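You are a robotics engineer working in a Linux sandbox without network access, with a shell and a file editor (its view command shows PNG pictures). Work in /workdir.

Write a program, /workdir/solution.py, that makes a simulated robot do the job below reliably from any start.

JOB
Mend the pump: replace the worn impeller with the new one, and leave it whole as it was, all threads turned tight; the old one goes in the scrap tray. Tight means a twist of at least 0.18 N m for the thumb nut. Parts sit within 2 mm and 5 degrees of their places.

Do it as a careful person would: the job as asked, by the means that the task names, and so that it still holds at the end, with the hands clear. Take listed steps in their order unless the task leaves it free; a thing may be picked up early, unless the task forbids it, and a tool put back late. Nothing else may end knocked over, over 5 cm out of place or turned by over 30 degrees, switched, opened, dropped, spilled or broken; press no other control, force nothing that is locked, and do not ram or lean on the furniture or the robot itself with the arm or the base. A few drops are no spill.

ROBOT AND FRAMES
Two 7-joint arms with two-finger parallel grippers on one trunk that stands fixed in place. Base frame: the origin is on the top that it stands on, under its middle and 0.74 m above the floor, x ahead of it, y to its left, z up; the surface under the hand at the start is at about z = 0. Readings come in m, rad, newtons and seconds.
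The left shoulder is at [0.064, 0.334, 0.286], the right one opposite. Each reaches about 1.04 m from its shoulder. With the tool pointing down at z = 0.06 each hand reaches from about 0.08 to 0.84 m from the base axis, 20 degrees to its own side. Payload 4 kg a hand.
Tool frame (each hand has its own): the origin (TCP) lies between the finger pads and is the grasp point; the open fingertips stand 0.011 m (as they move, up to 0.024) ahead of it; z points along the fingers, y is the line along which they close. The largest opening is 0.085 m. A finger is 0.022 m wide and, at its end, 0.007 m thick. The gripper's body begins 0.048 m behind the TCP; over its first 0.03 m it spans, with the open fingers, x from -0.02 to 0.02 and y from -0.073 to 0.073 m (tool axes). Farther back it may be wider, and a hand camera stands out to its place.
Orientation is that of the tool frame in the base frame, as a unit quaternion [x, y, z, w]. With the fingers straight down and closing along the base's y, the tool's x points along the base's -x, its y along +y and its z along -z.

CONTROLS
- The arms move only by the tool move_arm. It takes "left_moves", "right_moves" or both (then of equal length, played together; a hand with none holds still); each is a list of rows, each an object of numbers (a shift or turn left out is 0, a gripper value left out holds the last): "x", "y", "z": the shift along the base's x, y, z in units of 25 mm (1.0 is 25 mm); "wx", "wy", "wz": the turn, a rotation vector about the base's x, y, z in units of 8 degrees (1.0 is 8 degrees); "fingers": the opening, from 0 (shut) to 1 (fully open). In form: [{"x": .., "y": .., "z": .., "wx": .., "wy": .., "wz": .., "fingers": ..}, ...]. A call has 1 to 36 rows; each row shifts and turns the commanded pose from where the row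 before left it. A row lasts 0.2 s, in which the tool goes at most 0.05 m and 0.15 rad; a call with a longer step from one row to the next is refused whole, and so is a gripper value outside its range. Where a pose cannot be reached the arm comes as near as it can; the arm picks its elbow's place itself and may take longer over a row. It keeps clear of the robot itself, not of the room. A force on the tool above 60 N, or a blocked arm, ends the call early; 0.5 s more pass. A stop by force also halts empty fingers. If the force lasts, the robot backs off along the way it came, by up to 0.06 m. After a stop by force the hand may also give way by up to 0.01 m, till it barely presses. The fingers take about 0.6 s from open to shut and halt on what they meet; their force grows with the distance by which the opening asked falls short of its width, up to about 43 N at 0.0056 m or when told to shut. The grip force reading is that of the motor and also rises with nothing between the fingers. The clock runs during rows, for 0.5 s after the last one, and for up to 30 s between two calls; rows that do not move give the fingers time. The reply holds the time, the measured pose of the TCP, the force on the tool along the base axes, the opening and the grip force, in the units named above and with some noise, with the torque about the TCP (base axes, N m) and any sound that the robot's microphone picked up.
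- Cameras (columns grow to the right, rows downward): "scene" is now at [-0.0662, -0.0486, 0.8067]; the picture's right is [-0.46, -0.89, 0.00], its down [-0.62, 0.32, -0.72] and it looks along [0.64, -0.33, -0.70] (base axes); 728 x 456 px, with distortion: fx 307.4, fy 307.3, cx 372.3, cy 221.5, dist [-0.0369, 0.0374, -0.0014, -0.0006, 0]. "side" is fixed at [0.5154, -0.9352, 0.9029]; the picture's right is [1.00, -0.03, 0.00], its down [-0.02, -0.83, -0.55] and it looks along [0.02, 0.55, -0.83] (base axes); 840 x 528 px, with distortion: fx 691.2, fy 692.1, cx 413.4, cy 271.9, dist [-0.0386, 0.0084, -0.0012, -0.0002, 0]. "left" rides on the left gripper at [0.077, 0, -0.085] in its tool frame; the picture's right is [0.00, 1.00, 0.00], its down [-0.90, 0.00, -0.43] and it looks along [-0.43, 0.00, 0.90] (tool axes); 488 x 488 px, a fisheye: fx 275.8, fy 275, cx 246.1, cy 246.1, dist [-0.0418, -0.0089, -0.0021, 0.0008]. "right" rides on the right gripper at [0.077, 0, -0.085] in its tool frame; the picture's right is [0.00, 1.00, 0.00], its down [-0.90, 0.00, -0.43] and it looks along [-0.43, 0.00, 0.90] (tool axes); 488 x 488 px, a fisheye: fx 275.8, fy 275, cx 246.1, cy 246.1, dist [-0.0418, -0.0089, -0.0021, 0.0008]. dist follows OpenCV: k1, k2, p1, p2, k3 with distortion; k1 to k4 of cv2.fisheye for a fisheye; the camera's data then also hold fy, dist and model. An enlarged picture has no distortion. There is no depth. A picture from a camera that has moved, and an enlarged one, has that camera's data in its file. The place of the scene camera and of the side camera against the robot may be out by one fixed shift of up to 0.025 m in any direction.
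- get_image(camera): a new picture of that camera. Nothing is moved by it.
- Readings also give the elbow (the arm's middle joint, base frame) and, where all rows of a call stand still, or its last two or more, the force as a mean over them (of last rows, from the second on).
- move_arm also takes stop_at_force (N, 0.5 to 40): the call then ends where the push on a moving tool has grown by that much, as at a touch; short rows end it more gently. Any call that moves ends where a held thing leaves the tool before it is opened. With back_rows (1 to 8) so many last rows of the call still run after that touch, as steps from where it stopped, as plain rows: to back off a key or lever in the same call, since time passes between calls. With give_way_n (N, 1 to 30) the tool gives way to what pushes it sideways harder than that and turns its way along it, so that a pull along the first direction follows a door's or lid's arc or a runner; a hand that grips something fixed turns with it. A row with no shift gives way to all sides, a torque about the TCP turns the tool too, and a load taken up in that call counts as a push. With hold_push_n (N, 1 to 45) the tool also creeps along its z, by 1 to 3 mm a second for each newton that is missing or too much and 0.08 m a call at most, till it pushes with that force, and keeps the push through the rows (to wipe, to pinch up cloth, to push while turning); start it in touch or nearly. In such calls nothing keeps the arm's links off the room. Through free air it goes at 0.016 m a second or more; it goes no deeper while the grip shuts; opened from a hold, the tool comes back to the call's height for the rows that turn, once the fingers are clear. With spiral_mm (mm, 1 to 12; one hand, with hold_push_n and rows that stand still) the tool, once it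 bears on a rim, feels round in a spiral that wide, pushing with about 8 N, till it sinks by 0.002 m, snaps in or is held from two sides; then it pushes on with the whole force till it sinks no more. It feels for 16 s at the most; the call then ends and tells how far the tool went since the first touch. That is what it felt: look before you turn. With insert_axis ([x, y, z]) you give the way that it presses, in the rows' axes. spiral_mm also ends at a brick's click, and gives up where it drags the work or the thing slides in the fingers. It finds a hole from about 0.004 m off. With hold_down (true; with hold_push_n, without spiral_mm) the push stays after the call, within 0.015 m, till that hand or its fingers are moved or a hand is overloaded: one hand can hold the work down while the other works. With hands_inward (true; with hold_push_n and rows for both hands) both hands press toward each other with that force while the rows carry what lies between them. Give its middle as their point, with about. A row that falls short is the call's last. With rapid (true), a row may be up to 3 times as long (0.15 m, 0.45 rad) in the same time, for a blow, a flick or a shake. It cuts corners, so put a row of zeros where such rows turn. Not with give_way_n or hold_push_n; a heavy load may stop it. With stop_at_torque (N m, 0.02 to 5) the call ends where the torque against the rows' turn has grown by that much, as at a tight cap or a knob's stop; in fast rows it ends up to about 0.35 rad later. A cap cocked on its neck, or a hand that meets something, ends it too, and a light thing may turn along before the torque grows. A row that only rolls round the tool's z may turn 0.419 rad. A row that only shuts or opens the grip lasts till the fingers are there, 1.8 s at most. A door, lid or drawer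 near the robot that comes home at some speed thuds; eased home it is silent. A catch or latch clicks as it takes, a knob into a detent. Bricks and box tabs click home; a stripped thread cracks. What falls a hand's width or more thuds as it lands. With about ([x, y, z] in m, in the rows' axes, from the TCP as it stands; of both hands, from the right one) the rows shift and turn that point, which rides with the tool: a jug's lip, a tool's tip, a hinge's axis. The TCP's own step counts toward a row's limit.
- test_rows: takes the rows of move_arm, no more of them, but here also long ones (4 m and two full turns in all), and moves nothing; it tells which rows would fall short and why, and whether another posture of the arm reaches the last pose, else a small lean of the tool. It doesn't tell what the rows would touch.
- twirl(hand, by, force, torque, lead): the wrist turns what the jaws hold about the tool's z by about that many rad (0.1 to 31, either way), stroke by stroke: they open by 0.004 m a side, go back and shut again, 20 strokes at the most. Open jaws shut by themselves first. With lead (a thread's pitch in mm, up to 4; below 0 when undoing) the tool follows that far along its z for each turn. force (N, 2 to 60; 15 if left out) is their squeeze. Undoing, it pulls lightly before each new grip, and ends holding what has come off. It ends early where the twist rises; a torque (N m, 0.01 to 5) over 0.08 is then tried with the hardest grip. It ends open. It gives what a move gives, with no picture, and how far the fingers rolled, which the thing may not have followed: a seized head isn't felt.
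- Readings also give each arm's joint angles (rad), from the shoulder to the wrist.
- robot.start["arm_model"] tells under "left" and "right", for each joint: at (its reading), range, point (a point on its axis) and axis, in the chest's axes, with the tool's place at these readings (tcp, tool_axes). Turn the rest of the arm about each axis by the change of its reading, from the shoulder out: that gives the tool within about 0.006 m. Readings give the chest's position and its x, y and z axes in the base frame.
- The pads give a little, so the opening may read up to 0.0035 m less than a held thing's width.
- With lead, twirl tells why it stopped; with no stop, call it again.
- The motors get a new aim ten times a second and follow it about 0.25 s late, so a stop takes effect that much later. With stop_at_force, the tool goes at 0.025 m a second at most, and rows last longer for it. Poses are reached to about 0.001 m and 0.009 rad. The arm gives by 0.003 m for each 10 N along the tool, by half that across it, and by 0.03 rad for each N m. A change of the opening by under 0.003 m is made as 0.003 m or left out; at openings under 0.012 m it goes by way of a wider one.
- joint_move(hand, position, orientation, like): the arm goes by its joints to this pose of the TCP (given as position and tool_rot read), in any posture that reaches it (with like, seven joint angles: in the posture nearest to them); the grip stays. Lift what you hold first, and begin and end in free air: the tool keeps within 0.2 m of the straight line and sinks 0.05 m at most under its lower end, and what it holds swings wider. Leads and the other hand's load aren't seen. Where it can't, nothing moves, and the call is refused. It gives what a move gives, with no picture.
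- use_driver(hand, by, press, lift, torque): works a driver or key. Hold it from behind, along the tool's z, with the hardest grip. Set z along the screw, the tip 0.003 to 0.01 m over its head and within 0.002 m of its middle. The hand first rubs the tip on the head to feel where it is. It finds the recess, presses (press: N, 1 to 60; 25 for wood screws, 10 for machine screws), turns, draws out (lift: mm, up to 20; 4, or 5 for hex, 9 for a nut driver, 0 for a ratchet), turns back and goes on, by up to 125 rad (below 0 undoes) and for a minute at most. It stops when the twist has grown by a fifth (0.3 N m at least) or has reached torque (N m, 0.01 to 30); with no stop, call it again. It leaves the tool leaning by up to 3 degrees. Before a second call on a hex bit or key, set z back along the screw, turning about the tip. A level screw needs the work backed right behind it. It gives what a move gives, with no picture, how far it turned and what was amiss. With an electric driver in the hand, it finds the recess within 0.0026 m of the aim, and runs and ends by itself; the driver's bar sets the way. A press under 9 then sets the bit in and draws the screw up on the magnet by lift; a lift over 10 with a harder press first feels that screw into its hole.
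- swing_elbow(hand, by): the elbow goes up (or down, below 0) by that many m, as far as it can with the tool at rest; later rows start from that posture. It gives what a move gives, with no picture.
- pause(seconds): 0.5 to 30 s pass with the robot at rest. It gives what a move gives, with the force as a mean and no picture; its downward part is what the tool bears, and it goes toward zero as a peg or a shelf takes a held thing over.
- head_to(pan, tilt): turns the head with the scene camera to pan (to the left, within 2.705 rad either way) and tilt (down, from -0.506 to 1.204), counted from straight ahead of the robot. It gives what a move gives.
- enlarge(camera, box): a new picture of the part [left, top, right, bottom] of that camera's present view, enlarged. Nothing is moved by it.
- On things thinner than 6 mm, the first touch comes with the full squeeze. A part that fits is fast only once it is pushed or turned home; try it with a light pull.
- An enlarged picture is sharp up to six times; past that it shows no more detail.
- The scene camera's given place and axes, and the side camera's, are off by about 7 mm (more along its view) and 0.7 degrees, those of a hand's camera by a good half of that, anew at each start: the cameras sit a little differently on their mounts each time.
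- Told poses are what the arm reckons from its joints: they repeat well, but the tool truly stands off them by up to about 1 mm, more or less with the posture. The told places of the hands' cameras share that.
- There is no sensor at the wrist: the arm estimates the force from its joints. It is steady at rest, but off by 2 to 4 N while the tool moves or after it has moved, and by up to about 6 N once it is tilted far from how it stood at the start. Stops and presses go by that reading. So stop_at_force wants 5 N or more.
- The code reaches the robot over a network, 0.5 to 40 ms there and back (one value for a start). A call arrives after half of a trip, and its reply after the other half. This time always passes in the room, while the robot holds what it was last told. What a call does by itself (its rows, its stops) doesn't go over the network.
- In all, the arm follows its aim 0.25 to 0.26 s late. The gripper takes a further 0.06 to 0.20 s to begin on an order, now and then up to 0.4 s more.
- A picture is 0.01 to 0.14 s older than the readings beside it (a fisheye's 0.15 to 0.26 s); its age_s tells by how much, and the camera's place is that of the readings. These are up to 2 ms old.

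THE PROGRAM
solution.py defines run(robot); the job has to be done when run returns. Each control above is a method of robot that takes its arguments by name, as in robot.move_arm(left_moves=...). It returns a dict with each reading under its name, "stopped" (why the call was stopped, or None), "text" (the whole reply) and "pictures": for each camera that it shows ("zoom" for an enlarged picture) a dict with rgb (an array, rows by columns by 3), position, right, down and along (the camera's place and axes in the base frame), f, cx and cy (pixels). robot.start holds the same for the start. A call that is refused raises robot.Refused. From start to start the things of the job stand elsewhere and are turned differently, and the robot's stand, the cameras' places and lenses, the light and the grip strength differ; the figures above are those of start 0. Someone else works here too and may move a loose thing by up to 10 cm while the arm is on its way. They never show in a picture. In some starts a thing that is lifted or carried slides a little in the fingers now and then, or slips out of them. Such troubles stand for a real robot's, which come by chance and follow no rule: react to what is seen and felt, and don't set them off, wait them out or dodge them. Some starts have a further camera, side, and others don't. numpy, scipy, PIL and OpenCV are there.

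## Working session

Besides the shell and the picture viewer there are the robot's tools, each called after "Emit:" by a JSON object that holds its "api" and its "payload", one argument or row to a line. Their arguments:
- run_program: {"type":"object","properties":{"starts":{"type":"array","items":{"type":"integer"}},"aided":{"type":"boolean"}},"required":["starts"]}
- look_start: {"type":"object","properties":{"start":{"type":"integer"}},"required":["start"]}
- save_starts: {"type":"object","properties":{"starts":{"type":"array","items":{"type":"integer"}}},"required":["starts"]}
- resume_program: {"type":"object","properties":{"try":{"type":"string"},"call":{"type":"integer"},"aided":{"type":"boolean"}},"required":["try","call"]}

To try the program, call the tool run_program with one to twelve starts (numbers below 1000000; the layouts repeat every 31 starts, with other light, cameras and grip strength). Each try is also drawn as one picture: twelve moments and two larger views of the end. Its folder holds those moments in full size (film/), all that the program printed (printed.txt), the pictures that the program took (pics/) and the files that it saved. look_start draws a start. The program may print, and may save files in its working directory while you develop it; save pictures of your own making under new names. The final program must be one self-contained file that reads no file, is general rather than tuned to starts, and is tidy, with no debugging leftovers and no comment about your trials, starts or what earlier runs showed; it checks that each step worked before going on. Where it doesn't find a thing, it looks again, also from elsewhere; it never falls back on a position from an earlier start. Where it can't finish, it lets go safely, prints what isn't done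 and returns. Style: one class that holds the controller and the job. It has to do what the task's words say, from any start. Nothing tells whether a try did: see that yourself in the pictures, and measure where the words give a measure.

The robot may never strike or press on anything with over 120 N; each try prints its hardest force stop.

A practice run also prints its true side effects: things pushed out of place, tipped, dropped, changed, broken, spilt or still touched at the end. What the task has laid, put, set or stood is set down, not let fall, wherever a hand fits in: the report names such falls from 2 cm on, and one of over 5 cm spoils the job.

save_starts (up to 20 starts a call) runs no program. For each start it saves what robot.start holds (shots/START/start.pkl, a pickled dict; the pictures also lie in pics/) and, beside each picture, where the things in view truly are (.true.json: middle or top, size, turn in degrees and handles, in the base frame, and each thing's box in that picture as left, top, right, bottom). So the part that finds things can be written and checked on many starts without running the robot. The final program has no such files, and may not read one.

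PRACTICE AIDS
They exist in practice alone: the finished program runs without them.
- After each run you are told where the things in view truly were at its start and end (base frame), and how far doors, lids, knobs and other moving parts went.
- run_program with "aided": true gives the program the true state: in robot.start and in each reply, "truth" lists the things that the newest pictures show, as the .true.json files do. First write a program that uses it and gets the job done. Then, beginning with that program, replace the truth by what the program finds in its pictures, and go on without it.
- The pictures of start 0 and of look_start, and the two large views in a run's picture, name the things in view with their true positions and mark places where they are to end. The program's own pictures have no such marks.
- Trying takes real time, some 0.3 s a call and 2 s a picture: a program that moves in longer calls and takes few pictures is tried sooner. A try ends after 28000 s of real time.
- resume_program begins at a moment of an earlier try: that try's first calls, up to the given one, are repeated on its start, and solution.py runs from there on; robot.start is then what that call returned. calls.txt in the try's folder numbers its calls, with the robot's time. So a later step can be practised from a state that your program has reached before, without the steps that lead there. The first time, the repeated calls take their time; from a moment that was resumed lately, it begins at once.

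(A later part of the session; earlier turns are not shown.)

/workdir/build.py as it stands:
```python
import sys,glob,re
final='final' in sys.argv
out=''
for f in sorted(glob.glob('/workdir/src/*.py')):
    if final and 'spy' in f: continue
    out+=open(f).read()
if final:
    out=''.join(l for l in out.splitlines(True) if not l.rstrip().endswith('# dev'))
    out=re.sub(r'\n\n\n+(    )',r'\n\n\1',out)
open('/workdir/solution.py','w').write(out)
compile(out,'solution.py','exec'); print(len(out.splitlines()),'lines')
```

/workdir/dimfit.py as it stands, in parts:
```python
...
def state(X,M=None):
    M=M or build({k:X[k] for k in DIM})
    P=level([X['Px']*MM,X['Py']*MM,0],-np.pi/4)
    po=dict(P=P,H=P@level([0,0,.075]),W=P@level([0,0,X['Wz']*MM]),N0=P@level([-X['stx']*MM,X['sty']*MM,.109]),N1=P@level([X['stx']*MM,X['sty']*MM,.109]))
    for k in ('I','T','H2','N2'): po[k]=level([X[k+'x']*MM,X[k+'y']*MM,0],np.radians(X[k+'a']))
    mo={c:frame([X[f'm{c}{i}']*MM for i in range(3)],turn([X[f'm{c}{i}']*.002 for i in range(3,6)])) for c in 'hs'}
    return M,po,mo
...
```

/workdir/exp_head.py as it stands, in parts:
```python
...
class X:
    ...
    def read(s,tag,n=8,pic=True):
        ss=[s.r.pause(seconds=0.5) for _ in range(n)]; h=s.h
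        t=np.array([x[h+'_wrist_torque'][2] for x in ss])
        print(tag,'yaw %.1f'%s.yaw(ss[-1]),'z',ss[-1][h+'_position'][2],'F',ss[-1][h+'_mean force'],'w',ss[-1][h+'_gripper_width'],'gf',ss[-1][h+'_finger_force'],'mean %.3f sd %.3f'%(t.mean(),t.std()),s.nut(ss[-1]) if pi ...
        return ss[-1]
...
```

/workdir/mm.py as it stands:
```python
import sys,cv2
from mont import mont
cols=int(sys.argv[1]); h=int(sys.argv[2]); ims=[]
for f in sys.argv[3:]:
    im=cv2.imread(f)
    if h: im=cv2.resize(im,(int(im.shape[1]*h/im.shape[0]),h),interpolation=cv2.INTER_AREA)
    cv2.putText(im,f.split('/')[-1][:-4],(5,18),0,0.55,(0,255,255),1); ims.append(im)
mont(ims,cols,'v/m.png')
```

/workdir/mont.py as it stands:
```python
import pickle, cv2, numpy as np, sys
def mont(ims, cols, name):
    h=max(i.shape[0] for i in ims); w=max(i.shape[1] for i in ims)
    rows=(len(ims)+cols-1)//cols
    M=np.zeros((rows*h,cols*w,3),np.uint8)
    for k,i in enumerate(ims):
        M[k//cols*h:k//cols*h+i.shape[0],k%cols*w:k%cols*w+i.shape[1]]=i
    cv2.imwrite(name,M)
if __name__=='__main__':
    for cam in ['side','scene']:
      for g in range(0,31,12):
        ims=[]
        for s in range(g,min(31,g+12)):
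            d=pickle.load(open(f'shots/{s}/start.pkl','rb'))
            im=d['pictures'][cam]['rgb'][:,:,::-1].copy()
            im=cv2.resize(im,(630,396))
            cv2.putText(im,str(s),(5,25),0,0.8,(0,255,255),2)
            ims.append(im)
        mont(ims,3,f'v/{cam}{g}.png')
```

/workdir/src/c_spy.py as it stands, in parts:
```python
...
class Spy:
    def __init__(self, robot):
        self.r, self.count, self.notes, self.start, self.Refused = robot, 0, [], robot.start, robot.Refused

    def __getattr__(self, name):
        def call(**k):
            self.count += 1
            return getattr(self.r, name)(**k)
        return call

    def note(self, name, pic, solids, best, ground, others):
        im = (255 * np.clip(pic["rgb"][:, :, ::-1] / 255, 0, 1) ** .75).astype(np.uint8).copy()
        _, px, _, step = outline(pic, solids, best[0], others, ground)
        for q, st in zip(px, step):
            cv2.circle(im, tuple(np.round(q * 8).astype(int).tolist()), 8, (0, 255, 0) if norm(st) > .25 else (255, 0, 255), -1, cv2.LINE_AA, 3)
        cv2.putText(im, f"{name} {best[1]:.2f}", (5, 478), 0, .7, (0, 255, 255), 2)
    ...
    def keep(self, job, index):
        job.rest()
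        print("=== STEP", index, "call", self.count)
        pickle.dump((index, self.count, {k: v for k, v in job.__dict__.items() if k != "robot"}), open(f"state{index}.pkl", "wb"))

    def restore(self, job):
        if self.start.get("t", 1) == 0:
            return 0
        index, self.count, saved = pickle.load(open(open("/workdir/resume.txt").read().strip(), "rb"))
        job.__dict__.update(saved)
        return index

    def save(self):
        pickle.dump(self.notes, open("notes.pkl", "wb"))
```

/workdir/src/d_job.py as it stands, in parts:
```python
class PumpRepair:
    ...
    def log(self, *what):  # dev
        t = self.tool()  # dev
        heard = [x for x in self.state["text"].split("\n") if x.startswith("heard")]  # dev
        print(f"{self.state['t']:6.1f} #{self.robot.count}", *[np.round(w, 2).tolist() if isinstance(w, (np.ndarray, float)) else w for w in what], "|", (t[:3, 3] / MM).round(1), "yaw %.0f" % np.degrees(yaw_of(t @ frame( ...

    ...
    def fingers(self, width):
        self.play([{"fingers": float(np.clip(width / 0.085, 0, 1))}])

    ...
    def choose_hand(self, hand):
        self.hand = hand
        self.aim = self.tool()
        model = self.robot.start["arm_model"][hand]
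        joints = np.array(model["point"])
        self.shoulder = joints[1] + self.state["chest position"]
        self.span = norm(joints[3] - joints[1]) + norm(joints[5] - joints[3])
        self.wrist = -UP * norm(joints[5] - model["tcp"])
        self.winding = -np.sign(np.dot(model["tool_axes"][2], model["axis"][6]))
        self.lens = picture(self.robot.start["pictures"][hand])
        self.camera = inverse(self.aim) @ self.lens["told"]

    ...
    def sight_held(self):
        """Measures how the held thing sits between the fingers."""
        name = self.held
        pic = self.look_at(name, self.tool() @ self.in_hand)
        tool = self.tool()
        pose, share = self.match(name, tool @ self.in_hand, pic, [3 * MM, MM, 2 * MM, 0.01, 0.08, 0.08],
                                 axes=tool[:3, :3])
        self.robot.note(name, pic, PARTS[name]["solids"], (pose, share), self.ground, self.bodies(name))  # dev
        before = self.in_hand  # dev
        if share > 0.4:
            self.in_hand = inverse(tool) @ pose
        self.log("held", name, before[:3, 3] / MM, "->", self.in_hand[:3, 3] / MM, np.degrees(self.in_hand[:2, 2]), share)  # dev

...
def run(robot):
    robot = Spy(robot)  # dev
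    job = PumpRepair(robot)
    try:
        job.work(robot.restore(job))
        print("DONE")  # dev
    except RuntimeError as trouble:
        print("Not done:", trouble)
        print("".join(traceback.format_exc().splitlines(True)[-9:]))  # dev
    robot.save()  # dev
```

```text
 798.9 #556 seat [[-50.2 -13.8 109. ] tilt 0.0 yaw -0.1] 0.55 | [ 513.6 -394.3  173.7] yaw -135 F [ 0.7 -0.2  1.1] Tz -0.12 w 36.0 j7 0.321 el [ 0.26 -0.53  0.6 ] 
 802.5 #559 nut [[-50.2 -12.9 109.2] tilt 0.2 yaw 2.4] 0.99 | [ 513.9 -394.7  134.1] yaw -135 F [-0.9  0.   1.4] Tz -0.03 w 36.0 j7 0.283 el [ 0.27 -0.53  0.59] 
 807.2 #568 firm [0.14, 0.06, -0.18, -0.26, -0.4, -0.27] | [ 513.3 -392.   134.3] yaw 176 F [-1.6  3.7  1.8] Tz 0.15 w 25.9 j7 -0.422 el [ 0.27 -0.49  0.61] 
 816.1 #571 nut [[-50.3 -12.6 108.9] tilt 0.0 yaw -2.2] 0.98 | [ 513.2 -392.   134.2] yaw 176 F [-0.9 -0.6  1.2] Tz -0.23 w 35.5 j7 -0.429 el [ 0.27 -0.49  0.61] 
 816.1 #571 followed 4.6 -0.12 | [ 513.2 -392.   134.2] yaw 176 F [-0.9 -0.6  1.2] Tz -0.23 w 35.5 j7 -0.429 el [ 0.27 -0.49  0.61] 
=== STEP 9 call 573
 824.4 #580 seat [[ 49.7 -14.2 109. ] tilt 0.0 yaw 0.1] 0.63 | [ 584.3 -465.5  173.9] yaw -135 F [-0.4  0.   0.7] Tz -0.04 w 35.5 j7 0.436 el [ 0.29 -0.58  0.53] 
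 828.0 #583 nut [[ 49.7 -13.1 109.1] tilt 0.1 yaw -10.1] 0.99 | [ 584.5 -465.6  134.4] yaw -135 F [-0.8  0.5  0.1] Tz 0.01 w 35.5 j7 0.41 el [ 0.3  -0.58  0.52] 
 832.4 #592 firm [-0.1, -0.19, -0.18, -0.18, 0.18, 0.08] | [ 583.9 -463.6  134.3] yaw -167 F [-1.2  3.7  2.1] Tz 0.3 w 25.9 j7 -0.087 el [ 0.3  -0.57  0.54] 
 840.5 #595 nut [[ 49.8 -13.2 109.2] tilt 0.0 yaw -16.3] 1.0 | [ 584.4 -465.2  134.5] yaw -167 F [-0.2  0.4  0.1] Tz -0.08 w 35.5 j7 -0.096 el [ 0.3  -0.56  0.54] 
 840.5 #595 followed 6.11 0.22 | [ 584.4 -465.2  134.5] yaw -167 F [-0.2  0.4  0.1] Tz -0.08 w 35.5 j7 -0.096 el [ 0.3  -0.56  0.54] 
DONE

start 13: the program ran to its end; ended at 854 s after 613 calls; force stops 0; side effects: none; picture: runs/023_start13/film.png
truly, at the start (base frame, m): pump gasket middle [0.593, -0.453, 0.074], turned -45.0 degrees; pump housing middle [0.605, -0.442, 0.107], turned -45.0 degrees; new impeller middle [0.441, -0.42, 0.013], turned 101.0 degrees; thumb nut middle [0.549, -0.427, 0.116], turned -45.0 degrees; thumb nut middle [0.619, -0.498, 0.116], turned -45.0 degrees; scrap tray top [0.765, -0.586, 0.004], turned -70.0 degrees
truly, at the end (base frame, m): pump gasket middle [0.593, -0.453, 0.074], turned -45.0 degrees; pump housing middle [0.589, -0.469, 0.107], turned 165.0 degrees; new impeller middle [0.593, -0.453, 0.093], turned 97.0 degrees; thumb nut middle [0.549, -0.427, 0.116], turned -78.0 degrees; thumb nut middle [0.619, -0.498, 0.116], turned 133.0 degrees; worn impeller middle [0.752, -0.567, 0.017], turned -47.0 degrees; scrap tray top [0.765, -0.586, 0.004], turned -70.0 degrees; scrap tray middle [0.765, -0.586, 0.013], turned -70.0 degrees; pump leaflet middle [0.72, -0.23, 0.133], turned -42.0 degrees
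5] 
 680.3 #482 held second nut [-1.57, -0.17, 24.87] -> [-0.7, 0.32, 25.23] [0.26, 0.23] 1.0 | [ 619.9 -497.2  160.8] yaw -135 F [-0.3  0.8  1.3] Tz 0.03 w 26.1 j7 0.668 el [ 0.32 -0.54  0.55] 
 683.4 #484    . | [ 620.  -496.6  140.7] yaw -135 F [ 4.8  0.1 -1.9] Tz 0.13 w 26.1 j7 0.654 el [ 0.32 -0.54  0.54] stopped in row 7 (right hand): the force on the tool changed by as much as was asked; the commanded pose now lies on the row's line, as far along as the tool got
 683.4 #484 touch 0.41 | [ 620.  -496.6  140.7] yaw -135 F [ 4.8  0.1 -1.9] Tz 0.13 w 26.1 j7 0.654 el [ 0.32 -0.54  0.54] stopped in row 7 (right hand): the force on the tool changed by as much as was asked; the commanded pose now lies on the row's line, as far along as the tool got
 800.6 #564 nut [[ 49.9 -13.6 109.6] tilt 0.1 yaw 13.2] 0.99 | [ 617.8 -498.6  134.6] yaw 45 F [0.6 0.4 0.2] Tz 0.01 w 36.0 j7 -1.445 el [ 0.42 -0.26  0.49] 
=== STEP 8 call 566
 810.9 #573 seat [[-50.  -14.1 109. ] tilt 0.0 yaw -0.1] 0.79 | [ 547.2 -428.   175.5] yaw -135 F [-0.3  1.2  1. ] Tz -0.1 w 36.0 j7 0.351 el [ 0.27 -0.56  0.57] 
 814.3 #576 nut [[-50.1 -13.5 109.2] tilt 0.1 yaw -8.8] 0.99 | [ 546.7 -427.4  135.2] yaw -135 F [1.1 0.8 1.3] Tz 0.06 w 36.0 j7 0.314 el [ 0.29 -0.56  0.55] 
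 818.8 #585 firm [0.04, -0.07, 0.2, 0.0, 0.03, 0.1] | [ 546.9 -427.   135.9] yaw -165 F [-1.3  3.3  0.8] Tz 0.32 w 26.1 j7 -0.14 el [ 0.28 -0.54  0.57] 
 827.0 #588 nut [[-50.  -13.3 109.1] tilt 0.0 yaw 11.6] 1.0 | [ 547.3 -427.6  135.9] yaw -166 F [-1.6  0.8  1.1] Tz -0.03 w 35.7 j7 -0.157 el [ 0.28 -0.54  0.57] 
 827.0 #588 followed 9.55 0.11 | [ 547.3 -427.6  135.9] yaw -166 F [-1.6  0.8  1.1] Tz -0.03 w 35.7 j7 -0.157 el [ 0.28 -0.54  0.57] 
=== STEP 9 call 590
 834.3 #596 seat [[ 50.  -14.3 109. ] tilt 0.0 yaw 0.0] 0.7 | [ 618.3 -498.7  175.8] yaw -135 F [0.7 0.7 1.6] Tz 0.04 w 35.7 j7 0.572 el [ 0.31 -0.57  0.52] 
 837.9 #599 nut [[ 50.1 -13.4 109.1] tilt 0.0 yaw 13.2] 1.0 | [ 618.5 -498.5  136.3] yaw -135 F [1.2 0.3 1.2] Tz -0.06 w 35.7 j7 0.546 el [ 0.32 -0.57  0.51] 
 842.4 #608 firm [0.06, -0.01, -0.11, -0.12, -0.16, -0.15] | [ 617.8 -497.7  135.9] yaw -173 F [-1.1  3.6  0.8] Tz 0.09 w 25.5 j7 0.016 el [ 0.32 -0.53  0.55] 
 850.5 #611 nut [[ 49.9 -13.6 109.1] tilt 0.1 yaw 13.2] 1.0 | [ 618.1 -498.3  135.9] yaw -174 F [0.8 1.  0.4] Tz -0.13 w 36.3 j7 0.009 el [ 0.32 -0.53  0.54] 
 850.5 #611 followed 0.08 0.15 | [ 618.1 -498.3  135.9] yaw -174 F [0.8 1.  0.4] Tz -0.13 w 36.3 j7 0.009 el [ 0.32 -0.53  0.54] 
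DONE

start 14: the program ran to its end; ended at 812 s after 593 calls; force stops 0; side effects: none; picture: runs/023_start14/film.png
truly, at the start (base frame, m): pump gasket middle [0.523, -0.453, 0.074], turned -45.0 degrees; pump housing middle [0.534, -0.442, 0.107], turned -45.0 degrees; new impeller middle [0.466, -0.276, 0.013], turned 162.0 degrees; thumb nut middle [0.478, -0.427, 0.116], turned -45.0 degrees; thumb nut middle [0.549, -0.498, 0.116], turned -45.0 degrees; scrap tray top [0.689, -0.562, 0.004], turned -72.0 degrees
truly, at the end (base frame, m): pump gasket middle [0.522, -0.454, 0.074], turned -45.0 degrees; pump housing middle [0.534, -0.442, 0.107], turned -45.0 degrees; new impeller middle [0.523, -0.453, 0.093], turned 163.0 degrees; thumb nut middle [0.478, -0.427, 0.116], turned 108.0 degrees; thumb nut middle [0.549, -0.498, 0.116], turned -58.0 degrees; worn impeller middle [0.676, -0.545, 0.017], turned -45.0 degrees; scrap tray top [0.689, -0.563, 0.004], turned -72.0 degrees; scrap tray middle [0.689, -0.563, 0.013], turned -72.0 degrees; pump leaflet middle [0.772, -0.343, 0.133], turned -51.0 degrees
ond nut [0.06, 0.44, 24.85] -> [-0.85, 0.46, 25.13] [0.08, 0.43] 1.0 | [ 547.8 -498.7  159.1] yaw -135 F [-0.6  0.5  1.5] Tz 0.1 w 25.2 j7 0.405 el [ 0.26 -0.62  0.52] 
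 639.8 #464    . | [ 549.  -496.6  139.6] yaw -135 F [-1.4  1.   0.5] Tz 0.0 w 25.2 j7 0.38 el [ 0.27 -0.62  0.51] stopped in row 8 (right hand): the force on the tool changed by as much as was asked; the commanded pose now lies on the row's line, as far along as the tool got
 639.8 #464 touch -0.58 | [ 549.  -496.6  139.6] yaw -135 F [-1.4  1.   0.5] Tz 0.0 w 25.2 j7 0.38 el [ 0.27 -0.62  0.51] stopped in row 8 (right hand): the force on the tool changed by as much as was asked; the commanded pose now lies on the row's line, as far along as the tool got
 759.8 #544 nut [[ 50.1 -13.3 108.7] tilt 0.0 yaw 12.2] 1.0 | [ 545.9 -500.9  133.1] yaw 45 F [ 0.9 -1.8  0.3] Tz -0.11 w 36.0 j7 -1.401 el [ 0.38 -0.26  0.56] 
=== STEP 8 call 546
 769.6 #553 seat [[-49.9 -13.9 109. ] tilt 0.0 yaw -0.1] 0.75 | [ 477.4 -429.1  174. ] yaw -135 F [-0.7 -0.1  1.4] Tz 0.01 w 36.0 j7 0.216 el [ 0.22 -0.59  0.57] 
 773.2 #556 nut [[-50.  -13.5 108.3] tilt 0.1 yaw -5.9] 0.97 | [ 477.5 -429.3  134.2] yaw -135 F [-0.6 -0.9  2.2] Tz -0.07 w 36.0 j7 0.164 el [ 0.24 -0.6   0.55] 
 777.4 #565 firm [0.16, 0.11, 0.14, -0.2, -0.3, -0.2] | [ 476.2 -427.   134.2] yaw -163 F [-1.7  2.1  3.5] Tz 0.21 w 25.8 j7 -0.25 el [ 0.23 -0.58  0.57] 
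 785.3 #568 nut [[-49.9 -14.  108.6] tilt 0.2 yaw -11.8] 0.99 | [ 477.3 -429.1  134.5] yaw -163 F [-0.5  0.7  0. ] Tz -0.05 w 35.7 j7 -0.255 el [ 0.24 -0.58  0.57] 
 785.3 #568 followed 5.82 -0.39 | [ 477.3 -429.1  134.5] yaw -163 F [-0.5  0.7  0. ] Tz -0.05 w 35.7 j7 -0.255 el [ 0.24 -0.58  0.57] 
=== STEP 9 call 570
 792.3 #576 seat [[ 51.1 -13.8 109. ] tilt 0.0 yaw 0.0] 0.61 | [ 547.7 -500.1  174.6] yaw -135 F [ 1.  -1.4  0.9] Tz -0.17 w 35.7 j7 0.433 el [ 0.26 -0.61  0.53] 
 795.9 #579 nut [[ 50.4 -13.2 108.4] tilt 0.1 yaw 12.3] 0.95 | [ 548.8 -500.7  134.5] yaw -135 F [-1.9 -1.3  2.2] Tz -0.03 w 35.7 j7 0.405 el [ 0.26 -0.62  0.51] 
 800.2 #588 firm [-0.05, -0.13, 0.12, 0.19, -0.17, 0.22] | [ 547.4 -497.5  134.6] yaw -174 F [-2.3  2.8  0.3] Tz 0.22 w 25.8 j7 -0.124 el [ 0.26 -0.57  0.56] 
 808.6 #591 nut [[ 50.  -13.6 108.5] tilt 0.0 yaw 1.7] 1.0 | [ 547.4 -497.4  134.5] yaw -175 F [-0.3 -0.9  0.6] Tz -0.07 w 35.7 j7 -0.134 el [ 0.26 -0.57  0.56] 
 808.6 #591 followed 10.62 -0.49 | [ 547.4 -497.4  134.5] yaw -175 F [-0.3 -0.9  0.6] Tz -0.07 w 35.7 j7 -0.134 el [ 0.26 -0.57  0.56] 
DONE
```

```bash
cd /workdir; grep -c "" runs/023_*/printed.txt | tr '\n' ' '; echo; grep -E "SLIP|MISSED|NOT ON|SHORT|thud|find " runs/023_*/printed.txt | sed -e 's/runs.023_//; s/.printed.txt//' | cut -d'|' -f1 | cut -c1-130 | grep -v "start10:.*SHORT"
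```

```text
runs/023_start10/printed.txt:159 runs/023_start11/printed.txt:119 runs/023_start12/printed.txt:115 runs/023_start13/printed.txt:121 runs/023_start14/printed.txt:111 runs/023_start3/printed.txt:126 runs/023_start4/printed.txt:132 runs/023_start5/printed.txt:117 runs/023_start6/printed.txt:124 runs/023_start7/printed.txt:117 runs/023_start8/printed.txt:116 runs/023_start9/printed.txt:119 
start10: 661.2 #464 find first nut 0.15 [[ 72.2 209.1  12.6] tilt 90.0 yaw -135.0] 
start10: 661.2 #464 find first nut 0.15 [[-202.8  156.    14.1] tilt 180.0 yaw 108.0] 
start10: 661.2 #464 find first nut 0.1 [[-190.3  194.2   12.6] tilt 90.0 yaw -15.0] 
start10: 670.4 #471 find first nut 0.62 [[-205.9  157.5   14.1] tilt 180.0 yaw 108.0] 
start11: 467.7 #332 NOT ON 
start11: 655.8 #471 NOT ON 
start12: 642.3 #459 NOT ON 
start13: 427.6 #292 find new impeller 0.81 [[-184.2 -124.4    0. ] tilt 0.0 yaw 44.8] 
start3: 427.6 #294 MISSED new impeller 
start3: 436.4 #303 find new impeller 0.78 [[-201.4  -59.7   -0. ] tilt 0.0 yaw 45.0] 
start3: 811.4 #574 SHORT [2.39, 2.38, 0.43] [-0.0, 0.01, 0.0] 
start4: 474.4 #336 NOT ON 
start4: 482.4 #344 NOT ON 
start4: 524.1 #380 NOT ON 
start6: 446.8 #328 find housing 0.44 [[-105.    84.     0.1] tilt 0.0 yaw 0.1] 
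start7: 198.4 #122 SHORT [-0.99, -3.15, 0.47] [0.0, -0.01, -3.02] 
start9: 457.8 #333 SLIP housing [[-220.7  123.7  102.7] tilt 0.3 yaw -0.2] 
start9: 463.1 #339 find housing 0.56 [[-234.1  157.4    0. ] tilt 0.0 yaw -0.0] 
```

```bash
cd /workdir; grep -E "housing|touch|pressed|seat" runs/023_start13/printed.txt | sed -e 's/ el \[.*//; s/Tz.*//' | cut -c1-190 | head -30
```

```text
  52.3 #35 seat [[-49.7 -14.2 109. ] tilt 0.0 yaw -0.1] 0.84 | [ 549.2 -426.5  173.8] yaw 45 F [0.8 0.6 0.2] 
 196.7 #121 touch 1.13 | [ 477.9 -328.3   24. ] yaw 45 F [ 0.4 -0.9  1.4] 
 206.4 #131 seat [[ 49.7 -14.  109. ] tilt 0.0 yaw -0.1] 0.81 | [ 619.8 -497.6  173.9] yaw 45 F [-0.9  1.1  0.1] 
 346.9 #225 touch 1.97 | [ 645.8 -629.    24.5] yaw 45 F [0.4 1.3 1.7] 
 356.9 #235 sight housing [[ 0.3  0.3 75. ] tilt 0.0 yaw -0.1] 0.92 [0.92] | [ 593.8 -452.4  179.1] yaw 45 F [-0.3  0.7  0.3] 
 362.1 #239 grip housing | [ 594.8 -451.6  134.2] yaw 45 F [2.  0.1 0.5] 
 373.3 #245 held housing [0.96, -0.25, 59.23] -> [0.72, -0.35, 59.16] [-0.23, 0.05] 0.75 | [ 370.7 -327.4   88.2] yaw 45 F [-0.3  0.3 -0.7] 
 376.6 #247 touch -0.22 | [ 370.2 -327.1   59. ] yaw 45 F [-0.1 -0.6  0.6] 
 379.6 #251 sight housing [[-247.   -69.7   -0.1] tilt 0.1 yaw -0.5] 0.86 [0.86] | [ 370.6 -327.3  104. ] yaw 45 F [ 0.7  0.3 -2.6] 
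 410.5 #277 touch 1.55 | [ 749.4 -565.2   44.6] yaw 46 F [-0.6  0.8  2.1] 
 447.1 #310 seat [[ 0.1  0.  80. ] tilt 0.0 yaw -0.1] 0.83 | [ 593.2 -452.2  145.2] yaw 45 F [-1.1  0.6  0.1] 
 452.2 #314 touch 0.65 | [ 593.8 -452.1  120.9] yaw 45 F [ 0.  -0.5  0.2] 
 465.4 #331 grasp housing 0 70.38759 | [ 593.1 -451.9  161.5] yaw 45 F [ 0.6  0.6 -1.2] 
 471.8 #337 sight housing [[-246.9  -70.    -0.1] tilt 0.0 yaw 149.7] 0.98 [0.83, 0.62, 0.56, 0.66, 0.98, 0.6] | [ 369.3 -328.   104.5] yaw 45 F [-0.5  0.5  0.6] 
 478.5 #341 grip housing | [ 369.6 -328.2   59.9] yaw 45 F [ 0.5 -0.2 -0.7] 
 489.7 #348 seat [[-0.1 -0.2 75. ] tilt 0.0 yaw -0.1] 0.8 | [ 594.6 -451.5  194.8] yaw -105 F [ 0.1 -0.3  1.3] 
 490.9 #350 held housing [-0.02, -0.04, 60.02] -> [0.65, 0.27, 60.45] [-0.45, 0.07] 0.66 | [ 594.6 -451.5  194.8] yaw -105 F [-0.1 -0.3  1.2] 
 498.0 #352 touch -0.71 | [ 594.  -452.   134.8] yaw -105 F [-0.3  0.8  2. ] 
 498.7 #353 pressed | [ 594.  -452.2  134.8] yaw -105 F [-2.6  0.6 10.3] 
 502.5 #358 housing [[-0.   1.1 74.3] tilt 0.3 yaw 0.0] 0.82 | [ 593.7 -451.7  179. ] yaw -105 F [-0.3  0.2 -1.7] 
 526.9 #377 seat [[-50.  -13.5 109. ] tilt 0.0 yaw 0.3] 0.66 | [ 548.9 -427.3  159.3] yaw -135 F [-0.6  1.7 -1.2] 
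 531.6 #381 touch 0.18 | [ 548.7 -426.3  140.3] yaw -135 F [ 1.4  0.7 -0.4] 
 679.0 #480 seat [[ 49.8 -14.1 109. ] tilt 0.0 yaw 0.0] 0.75 | [ 619.9 -497.2  160.9] yaw -135 F [-0.3  0.8  1. ] 
 683.4 #484 touch 0.41 | [ 620.  -496.6  140.7] yaw -135 F [ 4.8  0.1 -1.9] 
 810.9 #573 seat [[-50.  -14.1 109. ] tilt 0.0 yaw -0.1] 0.79 | [ 547.2 -428.   175.5] yaw -135 F [-0.3  1.2  1. ] 
 834.3 #596 seat [[ 50.  -14.3 109. ] tilt 0.0 yaw 0.0] 0.7 | [ 618.3 -498.7  175.8] yaw -135 F [0.7 0.7 1.6] 
```

```bash
cd /workdir; python3 mm.py 3 400 runs/023_start13/f0251.jpg runs/023_start13/f0337.jpg runs/023_start13/f0358.jpg; sed -n '/STEP 6/,$p' runs/023_start10/printed.txt | sed -e 's/ el \[.*//; s/Tz.*//' | cut -c1-170 | head -24; grep -B2 -A3 "NOT ON" runs/023_start4/printed.txt runs/023_start11/printed.txt runs/023_start12/printed.txt | grep -E "touch|held|seat" | sed -e 's/runs.023_//; s/.printed.txt//; s/ el \[.*//; s/Tz.*//' | cut -c1-170
```

```text
=== STEP 6 call 343
 485.2 #343 grasp first nut 0 50.399994 | [ 559.5 -486.9  178.6] yaw -111 F [ 1.3 -1.5  0.3] 
 493.9 #350 sight first nut [[-169.   -11.2    0. ] tilt 0.1 yaw 177.0] 0.97 [0.97] | [ 431.  -376.    69.7] yaw 45 F [ 3.  -1.8  0.1] 
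 498.4 #354 grip first nut | [ 430.9 -376.3   24.7] yaw 45 F [ 1.4 -1.   0.9] 
 507.7 #361 seat [[-49.5 -14.2 109. ] tilt 0.0 yaw -0.2] 0.69 | [ 514.1 -461.7  159.2] yaw -135 F [ 2.  -1.8  2.5] 
 508.9 #363 held first nut [-0.59, -0.42, 24.67] -> [-0.59, -0.42, 24.67] [0.17, 0.26] 0.24 | [ 514.1 -461.7  159.3] yaw -135 F [ 2.  -1.9  2.4] 
 512.1 #365    . | [ 514.3 -461.7  142.2] yaw -135 F [ 1.5 -1.7  1.8] 
 512.1 #365 touch 2.48 | [ 514.3 -461.7  142.2] yaw -135 F [ 1.5 -1.7  1.8] 
 640.9 #445 nut [[-49.9 -14.2 107.2] tilt 0.1 yaw 1.0] 0.18 | [ 514.3 -463.6  133. ] yaw 45 F [ 2.7 -1.5  0.9] 
 643.4 #448 nut [[-47.7 -15.6 108.4] tilt 0.1 yaw 17.3] 0.27 | [ 513.9 -463.3  132.8] yaw 15 F [ 0.1 -1.1  0.9] 
 646.0 #451 nut [[-50.1 -15.5 108.7] tilt 0.1 yaw -4.6] 0.24 | [ 513.7 -463.3  132.6] yaw -15 F [1.9 0.4 0.6] 
 648.7 #454 nut [[-50.3 -14.1 109.5] tilt 0.0 yaw 30.2] 0.27 | [ 513.8 -463.3  133.3] yaw -45 F [ 2.  -1.3  1.6] 
 661.2 #464 find first nut 0.15 [[ 72.2 209.1  12.6] tilt 90.0 yaw -135.0] | [ 513.2 -461.5  269.3] yaw 46 F [ 1.9 -1.7 -0.5] 
 661.2 #464 find first nut 0.15 [[-202.8  156.    14.1] tilt 180.0 yaw 108.0] | [ 513.2 -461.5  269.3] yaw 46 F [ 1.9 -1.7 -0.5] 
 661.2 #464 find first nut 0.1 [[-190.3  194.2   12.6] tilt 90.0 yaw -15.0] | [ 513.2 -461.5  269.3] yaw 46 F [ 1.9 -1.7 -0.5] 
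 670.4 #471 find first nut 0.62 [[-205.9  157.5   14.1] tilt 180.0 yaw 108.0] | [ 513.4 -462.   269.5] yaw 109 F [ 2.7 -2.8  1.3] 
 675.2 #473 sight first nut [[-208.5  157.4   13.9] tilt 179.8 yaw 96.3] 0.89 [0.89] | [ 513.4 -462.   269.5] yaw 109 F [ 2.7 -2.8  1.2] 
 675.2 #473 grasp first nut 0 11.2 | [ 513.4 -462.   269.5] yaw 109 F [ 2.7 -2.8  1.2] 
 683.1 #480 sight first nut [[-209.6  157.5   14.2] tilt 179.9 yaw 34.9] 0.99 [0.99] | [ 521.9 -229.9  163.7] yaw 46 F [ 2.3 -0.7  1.5] 
 683.1 #480 leaning grasp -3.71 0.03 0.0 | [ 521.9 -229.9  163.7] yaw 46 F [ 2.3 -0.7  1.5] 
 694.1 #487 grip first nut | [ 521.1 -235.2   24. ] yaw -92 F [-0.4 -1.6  2.4] 
 704.5 #494 held first nut [6.96, 0.92, 9.79] -> [6.55, 0.34, 10.13] [0.31, -0.01] 0.93 | [ 478.1 -280.2   48.9] yaw -134 F [ 1.7 -1.3  0.6] 
 708.0 #496    . | [ 478.8 -280.7   23.5] yaw -134 F [ 1.7 -1.6  2.6] 
 708.0 #496 touch 4.17 | [ 478.8 -280.7   23.5] yaw -134 F [ 1.7 -1.6  2.6] 
start4- 474.4 #336 touch 40.16 | [ 557.  -489.3  174.4] yaw 45 F [ 4.1 -0.1 -2.8] 
start4- 476.8 #340 seat [[-0.1 -0.1 75. ] tilt 0.0 yaw -0.1] 0.68 | [ 556.5 -489.7  194.6] yaw 45 F [ 2.3 -0.3 -3. ] 
start4- 478.0 #342 held housing [-0.09, -0.06, 59.18] -> [-0.12, 0.28, 59.22] [-0.36, -0.01] 0.74 | [ 556.5 -489.7  194.7] yaw 45 F [ 2.4 -0.2 -2.9] 
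start4- 482.4 #344 touch 26.82 | [ 557.  -489.7  161.1] yaw 44 F [ 3.3 -1.1 -1.4] 
start4- 485.1 #348 seat [[ 0.   0.1 75. ] tilt 0.0 yaw -0.1] 0.68 | [ 556.5 -489.1  195.4] yaw 44 F [ 1.3 -1.4 -3.8] 
start4- 486.3 #350 held housing [-0.12, 0.28, 59.22] -> [-0.46, 0.13, 59.31] [-0.08, 0.06] 0.72 | [ 556.5 -489.1  195.5] yaw 44 F [ 1.6 -1.6 -3.8] 
start4- 524.1 #380 touch 6.93 | [ 511.5 -463.   143.1] yaw -135 F [ 1.7 -1.4 -1.6] 
start4- 526.8 #384 seat [[-49.9 -14.1 109. ] tilt 0.0 yaw -0.1] 0.77 | [ 513.2 -462.9  155.8] yaw -135 F [ 0.6 -1.1 -3.7] 
start4- 528.0 #386 held first nut [-1.55, 0.37, 21.11] -> [-1.64, 0.38, 21.11] [0.02, 0.11] 1.0 | [ 513.2 -462.9  155.8] yaw -135 F [ 0.6 -1.1 -3.7] 
start11- 467.7 #332 touch 5.89 | [ 522.9 -451.5  140.4] yaw 45 F [ 0.9 -3.  -1. ] 
start11- 470.6 #336 seat [[-0.3  0.5 75. ] tilt 0.0 yaw -0.1] 0.72 | [ 522.6 -452.   194.4] yaw 45 F [ 0.2 -1.  -1.8] 
start11- 471.7 #338 held housing [0.48, -0.04, 59.46] -> [0.56, 0.28, 59.37] [-0.15, 0.28] 0.71 | [ 522.7 -452.   194.5] yaw 45 F [ 0.3 -1.1 -1.7] 
start11- 655.8 #471 touch 4.41 | [ 548.9 -495.9  144.1] yaw -135 F [ 2.5  0.7 -1.6] 
start11- 658.2 #475 seat [[ 49.8 -13.8 109. ] tilt 0.0 yaw -0.0] 0.78 | [ 547.8 -497.4  160.3] yaw -135 F [ 0.3 -0.8 -1.2] 
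start11- 659.4 #477 held second nut [-1.6, 0.08, 24.63] -> [-1.3, 0.06, 24.78] [0.27, -0.62] 1.0 | [ 547.8 -497.4  160.4] yaw -135 F [ 0.4 -0.7 -1.2] 
start12- 642.3 #459 touch 7.6 | [ 584.4 -462.5  147.7] yaw -135 F [0.2 0.2 2.2] 
start12- 644.8 #463 seat [[ 49.8 -14.3 109. ] tilt 0.0 yaw 0.1] 0.7 | [ 586.4 -462.4  159.2] yaw -135 F [-0.2  0.3  1.6] 
start12- 646.1 #465 held second nut [-2.93, 0.03, 25.06] -> [-2.56, 0.16, 25.14] [-0.12, -0.3] 1.0 | [ 586.4 -462.4  159.1] yaw -135 F [-0.1  0.3  1.5] 
```

View /workdir/v/m.png

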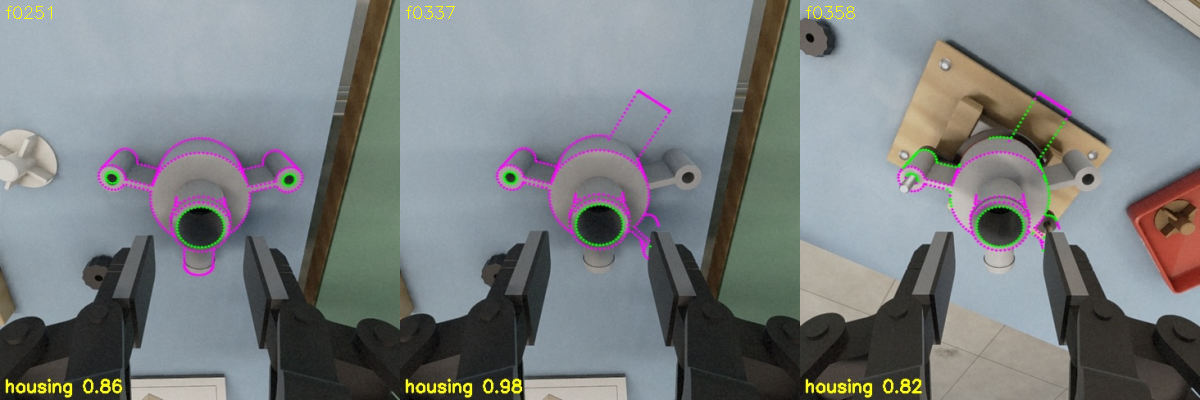

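```bash
cd /workdir; python3 mm.py 3 400 runs/023_start10/f0363.jpg runs/023_start10/f0445.jpg runs/023_start10/f0473.jpg; sed -n '/STEP 6/,$p' runs/023_start10/printed.txt | sed -n '3,9p' | sed -e 's/.*Tz//' | cut -c1-100; grep -n "held.*nut" runs/023_*/printed.txt | awk -F'|' '{print $1}' | awk '{print $NF}' | sort -n | head -5
```

```text
 -0.08 w 39.0 j7 -1.093 el [ 0.34 -0.1   0.49] 
 -0.03 w 25.3 j7 -1.031 el [ 0.36 -0.1   0.47] 
 0.04 w 25.6 j7 0.726 el [ 0.24 -0.48  0.63] 
 0.04 w 25.6 j7 0.726 el [ 0.24 -0.48  0.63] 
 0.09 w 25.6 j7 0.714 el [ 0.25 -0.48  0.63] stopped in row 8 (right hand): the force on the tool ch
 0.09 w 25.6 j7 0.714 el [ 0.25 -0.48  0.63] stopped in row 8 (right hand): the force on the tool ch
 -0.04 w 36.5 j7 -1.255 el [ 0.37 -0.2   0.54] 
0.24
0.91
0.91
0.92
0.93
```

View /workdir/v/m.png

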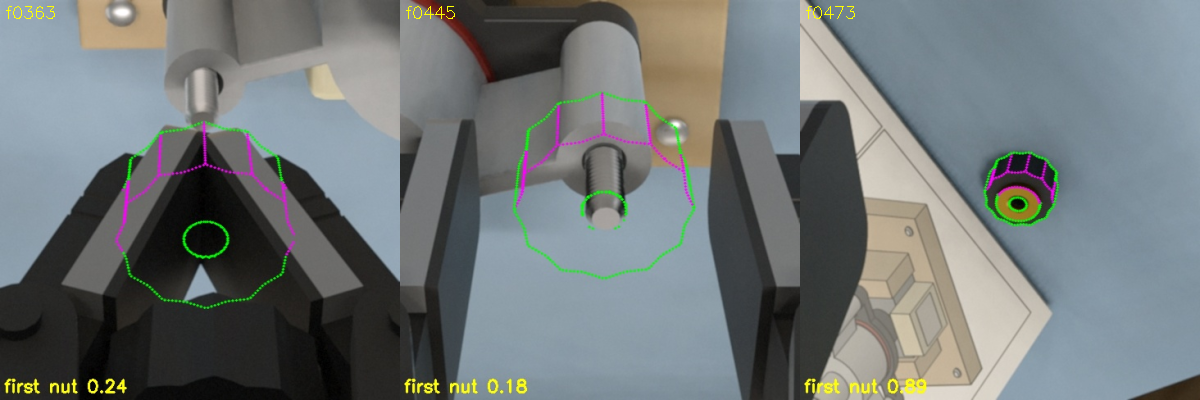

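```bash
cd /workdir; python3 - <<'EOF'
s=open('src/c_spy.py').read()
s=s.replace('''            self.count += 1
            return getattr(self.r, name)(**k)
''','''            self.count += 1
            s = getattr(self.r, name)(**k)
            if "t" in s:
                h = self.hand
                rows = k.get(h + "_moves", [])
                print(self.count, name, len(rows), {a: round(b, 2) for a, b in rows[0].items() if abs(b) > .005 or a == "fingers"} if rows else "", "t", s["t"], s[h + "_position"], "F", s[h + "_ft_force"], "T", s[h + "_wrist_torque"], "w", s[h + "_gripper_width"], "gf", s[h + "_finger_force"], "q", s[h + "_joint angles"], [x for x in s["text"].split("\\n") if x.startswith("heard")], (s["stopped"] or "")[:90], file=self.trace, flush=True)
            return s
''')
s=s.replace('''robot.start, robot.Refused
''','''robot.start, robot.Refused
        self.trace, self.out, self.hand, self.events = open("trace.txt", "w"), open("log.txt", "w"), "right", []
''')
s=s.replace('''print("=== STEP", index, "call", self.count)''','''print("=== STEP", index, "call", self.count, file=self.out)''')
s=s.replace('''        job.__dict__.update(saved)
''','''        job.__dict__.update(saved)
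        self.hand = job.hand
''')
s=s.replace('''        pickle.dump(self.notes, open("notes.pkl", "wb"))''','''        pickle.dump(self.notes, open("notes.pkl", "wb"))
        print("; ".join(self.events))''')
open('src/c_spy.py','w').write(s)
s=open('src/d_job.py').read()
s=s.replace('''*heard, self.state["stopped"] or "")  # dev''','''*heard, (self.state["stopped"] or "")[:75], file=self.robot.out, flush=True)  # dev
        if what[0].isupper() and what[0] != "PUMP": self.robot.events.append(f"#{self.robot.count} " + " ".join(str(w) for w in what[:2] if isinstance(w, str)))  # dev''')
s=s.replace('''        self.hand = hand
''','''        self.hand = hand
        self.robot.hand = hand  # dev
''')
s=s.replace('''print("".join(traceback.format_exc().splitlines(True)[-9:]))  # dev''','''print(traceback.format_exc(), file=robot.out, flush=True)  # dev''')
open('src/d_job.py','w').write(s)
EOF
python3 build.py; python3 - <<'EOF'
s=open('/workdir/solution.py').read()
s=s.replace('''        self.log("held", name,''','''        self.robot.get_image(camera="scene"); self.robot.get_image(camera=self.hand); self.fingers(0.04); self.robot.get_image(camera=self.hand); raise RuntimeError("x")
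        self.log("held", name,''')
open('/workdir/solution.py','w').write(s)
EOF
echo /workdir/runs/023_start10/state6.pkl > resume.txt
```

```text
1331 lines
```

Emit:
{"api": "resume_program", "payload": {
  "try": "023_start10",
  "call": 343
}}

```text
start 10: the program ran to its end; ended at 537 s after 47 calls; force stops 0; side effects: none; picture: runs/024_start10/film.png
truly, at the start (base frame, m): pump gasket middle [0.558, -0.489, 0.074], turned -45.0 degrees; pump housing middle [0.569, -0.477, 0.107], turned -45.0 degrees; new impeller middle [0.316, -0.423, 0.013], turned -43.0 degrees; thumb nut middle [0.513, -0.462, 0.116], turned -45.0 degrees; thumb nut middle [0.584, -0.533, 0.116], turned -45.0 degrees; scrap tray top [0.651, -0.652, 0.004], turned -70.0 degrees; scrap tray middle [0.651, -0.652, 0.013], turned -70.0 degrees
truly, at the end (base frame, m): pump gasket middle [0.558, -0.489, 0.074], turned -45.0 degrees; pump housing middle [0.57, -0.478, 0.107], turned -45.0 degrees; new impeller middle [0.558, -0.489, 0.093], turned -43.0 degrees; thumb nut middle [0.513, -0.462, 0.122], turned 87.0 degrees; thumb nut middle [0.503, -0.617, 0.007], turned -169.0 degrees; worn impeller middle [0.638, -0.636, 0.017], turned -52.0 degrees; scrap tray top [0.652, -0.652, 0.004], turned -70.0 degrees; scrap tray middle [0.652, -0.652, 0.013], turned -70.0 degrees; pump leaflet middle [0.713, -0.247, 0.133], turned -44.0 degrees
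Not done: x
#358 SLIP first nut
```

```bash
cd /workdir; d=$(ls -d runs/024*); sed -e 's/ q \[[^]]*\]//' $d/trace.txt | cut -c1-220 | tail -14; ls $d/pics | tail
```

```text
371 move_arm 1 {'fingers': 0.46} t 518.6 [0.4419, -0.3782, 0.07] F [2.0, -1.2, 0.6] T [0.07, 0.28, -0.08] w 0.0397 gf 0.0 [] 
372 pause 0  t 519.6 [0.4419, -0.3782, 0.07] F [2.0, -1.3, 0.6] T [0.08, 0.28, -0.07] w 0.0397 gf 0.1 [] 
374 move_arm 1 {'x': -0.01, 'y': 0.01, 'z': -0.99} t 520.9 [0.4415, -0.3772, 0.0453] F [2.0, -2.0, 3.4] T [0.19, 0.37, -0.13] w 0.0397 gf 0.0 [] 
375 move_arm 1 {'fingers': 0.44} t 522.1 [0.4415, -0.3771, 0.0453] F [2.0, -2.1, 3.3] T [0.2, 0.37, -0.13] w 0.0365 gf 0.1 [] 
376 move_arm 5 {'z': -0.16} t 523.6 [0.4421, -0.3771, 0.0248] F [1.1, -0.4, 2.0] T [-0.01, 0.32, -0.11] w 0.0365 gf 0.1 [] 
377 move_arm 1 {'fingers': 0.0} t 524.7 [0.4421, -0.3771, 0.0249] F [0.9, -0.4, 2.2] T [0.0, 0.31, -0.1] w 0.0253 gf 46.6 [] 
378 move_arm 2 {'z': 0.4} t 525.6 [0.4413, -0.3775, 0.0449] F [1.4, -1.0, 0.4] T [0.06, 0.43, -0.09] w 0.0253 gf 46.7 [] 
379 move_arm 7 {'z': 0.78} t 527.5 [0.4422, -0.3774, 0.1824] F [1.9, -1.8, 0.4] T [0.19, 0.28, -0.24] w 0.0253 gf 46.3 [] 
380 move_arm 8 {'wz': 2.81} t 530.3 [0.4419, -0.378, 0.1812] F [1.8, -3.3, 0.1] T [0.31, 0.38, -0.12] w 0.0253 gf 46.9 [] 
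381 move_arm 6 {'x': 0.48, 'y': -0.57} t 532.0 [0.5135, -0.4629, 0.1806] F [0.7, -1.1, 1.3] T [0.04, 0.31, -0.25] w 0.0253 gf 46.8 [] 
382 move_arm 2 {'z': -0.44} t 532.9 [0.5133, -0.4627, 0.1594] F [2.7, -2.0, 4.1] T [0.29, 0.44, -0.08] w 0.0253 gf 47.1 [] 
383 pause 0  t 533.9 [0.5134, -0.4629, 0.1599] F [2.6, -2.0, 4.0] T [0.3, 0.43, -0.08] w 0.0253 gf 46.7 [] 
385 pause 0  t 535.1 [0.5133, -0.4629, 0.1598] F [2.7, -2.0, 4.0] T [0.29, 0.43, -0.09] w 0.0253 gf 47.0 [] 
389 move_arm 1 {'fingers': 0.47} t 536.5 [0.5133, -0.4629, 0.1598] F [2.7, -2.0, 4.2] T [0.29, 0.44, -0.09] w 0.04 gf 0.0 [] 
430_zoom.json
430_zoom.png
432_zoom.json
432_zoom.png
433_scene.json
433_scene.png
434_right.json
434_right.png
436_right.json
436_right.png
```

```bash
cd /workdir; d=$(ls -d runs/024*); sed -e 's/ q \[[^]]*\]//' $d/trace.txt | cut -c1-220 | sed -n '9,17p'; sed -n '354,362p' runs/023_start10/calls.txt | tr '\n' ';'; grep -h -B1 -A1 "SLIP" runs/023_start9/printed.txt | cut -c1-200;  grep -E "grip|SLIP|held|find" runs/023_start9/printed.txt | cut -c1-120 | sed -n '8,16p'
```

```text
353 move_arm 1 {'fingers': 0.44} t 496.8 [0.431, -0.376, 0.0455] F [1.9, -2.1, 2.8] T [0.21, 0.25, 0.03] w 0.039 gf 0.1 [] 
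354 move_arm 5 {'z': -0.16} t 498.3 [0.4316, -0.3758, 0.0248] F [0.7, -1.3, 1.1] T [0.16, 0.24, -0.01] w 0.0387 gf 0.1 [] 
355 move_arm 1 {'fingers': 0.0} t 499.4 [0.4316, -0.3759, 0.0247] F [0.7, -1.4, 1.1] T [0.17, 0.23, -0.01] w 0.0253 gf 46.0 [] 
356 move_arm 2 {'z': 0.4} t 500.3 [0.4313, -0.3755, 0.0443] F [1.8, -1.3, -1.2] T [-0.01, 0.25, -0.2] w 0.0253 gf 46.7 [] 
357 move_arm 7 {'z': 0.78} t 502.2 [0.4314, -0.3758, 0.1813] F [0.9, -1.1, 0.4] T [0.06, 0.21, -0.15] w 0.0253 gf 46.5 [] 
358 move_arm 8 {'wz': 2.81} t 504.6 [0.4314, -0.3762, 0.1811] F [1.1, -0.7, 0.6] T [-0.05, 0.17, -0.17] w 0.0 gf 36.5 ['heard: thud'] stopped in row 7 (right hand): the held thing left the tool; the commanded pose is now
359 move_arm 1 {'fingers': 0.43} t 505.7 [0.4314, -0.3762, 0.1811] F [0.9, -1.5, 0.8] T [0.11, 0.17, -0.09] w 0.0368 gf 0.0 [] 
360 move_arm 2 {'z': 0.6} t 506.6 [0.4308, -0.3761, 0.2111] F [1.1, -1.8, 0.1] T [0.06, 0.23, 0.02] w 0.0368 gf 0.0 [] 
361 move_arm 1 {} t 507.3 [0.4308, -0.3761, 0.2112] F [1.0, -1.8, 0.3] T [0.07, 0.21, 0.02] w 0.0368 gf 0.0 [] 
354 498.4 s move_arm;355 499.3 s move_arm;356 501.4 s move_arm;357 504.1 s move_arm;358 505.8 s move_arm;359 506.7 s move_arm;360 507.7 s pause;361 507.7 s enlarge;362 508.9 s pause; 457.8 #333    . | [ 453.9 -208.6  162. ] yaw 45 F [ 0.4 -0.9  0.4] Tz 0.07 w 0.0 j7 -2.335 el [ 0.2  -0.21  0.66] stopped in row 5 (right hand): the held thing left the tool; the commanded pose is no
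 457.8 #333 SLIP housing [[-220.7  123.7  102.7] tilt 0.3 yaw -0.2] | [ 453.9 -208.6  162. ] yaw 45 F [ 0.4 -0.9  0.4] Tz 0.07 w 0.0 j7 -2.335 el [ 0.2  -0.21  0.66] stopped in row 5 (right hand): the
 463.1 #339 find housing 0.56 [[-234.1  157.4    0. ] tilt 0.0 yaw -0.0] | [ 453.9 -209.7  270. ] yaw 45 F [ 0.2 -0.2  0.2] Tz 0.07 w 85.3 j7 -2.433 el [ 0.16 -0.24  0.69] 
 399.1 #282 held worn impeller [0.13, 0.48, 39.55] -> [-0.19, 0.28, 40.36] [0.75, -0.09] 0.92 | [ 677.4 -564.9  114.2] y
 421.7 #299 grip new impeller | [ 425.2 -344.    38.1] yaw 45 F [1.2 0.1 0.5] Tz 0.2 w 13.6 j7 -1.831 el [ 0.3  -0.27  0
 430.0 #307 held new impeller [0.06, -0.65, 39.05] -> [0.2, 0.41, 39.01] [2.71, -0.39] 0.95 | [ 522.6 -451.2  144.9] yaw
 455.4 #331 grip housing | [ 454.2 -208.6   58.7] yaw 45 F [-0.1  0.3  1.7] Tz 0.19 w 27.9 j7 -2.204 el [ 0.27 -0.19  0.
 457.8 #333    . | [ 453.9 -208.6  162. ] yaw 45 F [ 0.4 -0.9  0.4] Tz 0.07 w 0.0 j7 -2.335 el [ 0.2  -0.21  0.66] stopp
 457.8 #333 SLIP housing [[-220.7  123.7  102.7] tilt 0.3 yaw -0.2] | [ 453.9 -208.6  162. ] yaw 45 F [ 0.4 -0.9  0.4] T
 463.1 #339 find housing 0.56 [[-234.1  157.4    0. ] tilt 0.0 yaw -0.0] | [ 453.9 -209.7  270. ] yaw 45 F [ 0.2 -0.2  0
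 479.7 #351 grip housing | [ 469.3 -177.3   58.4] yaw 49 F [ 0.3 -1.3  1.7] Tz 0.15 w 27.9 j7 -2.429 el [ 0.29 -0.21  0.
 489.1 #359 held housing [-0.44, -0.32, 59.21] -> [-0.5, 0.07, 58.98] [-0.07, 0.16] 0.77 | [ 521.9 -453.3  193.9] yaw 45
```

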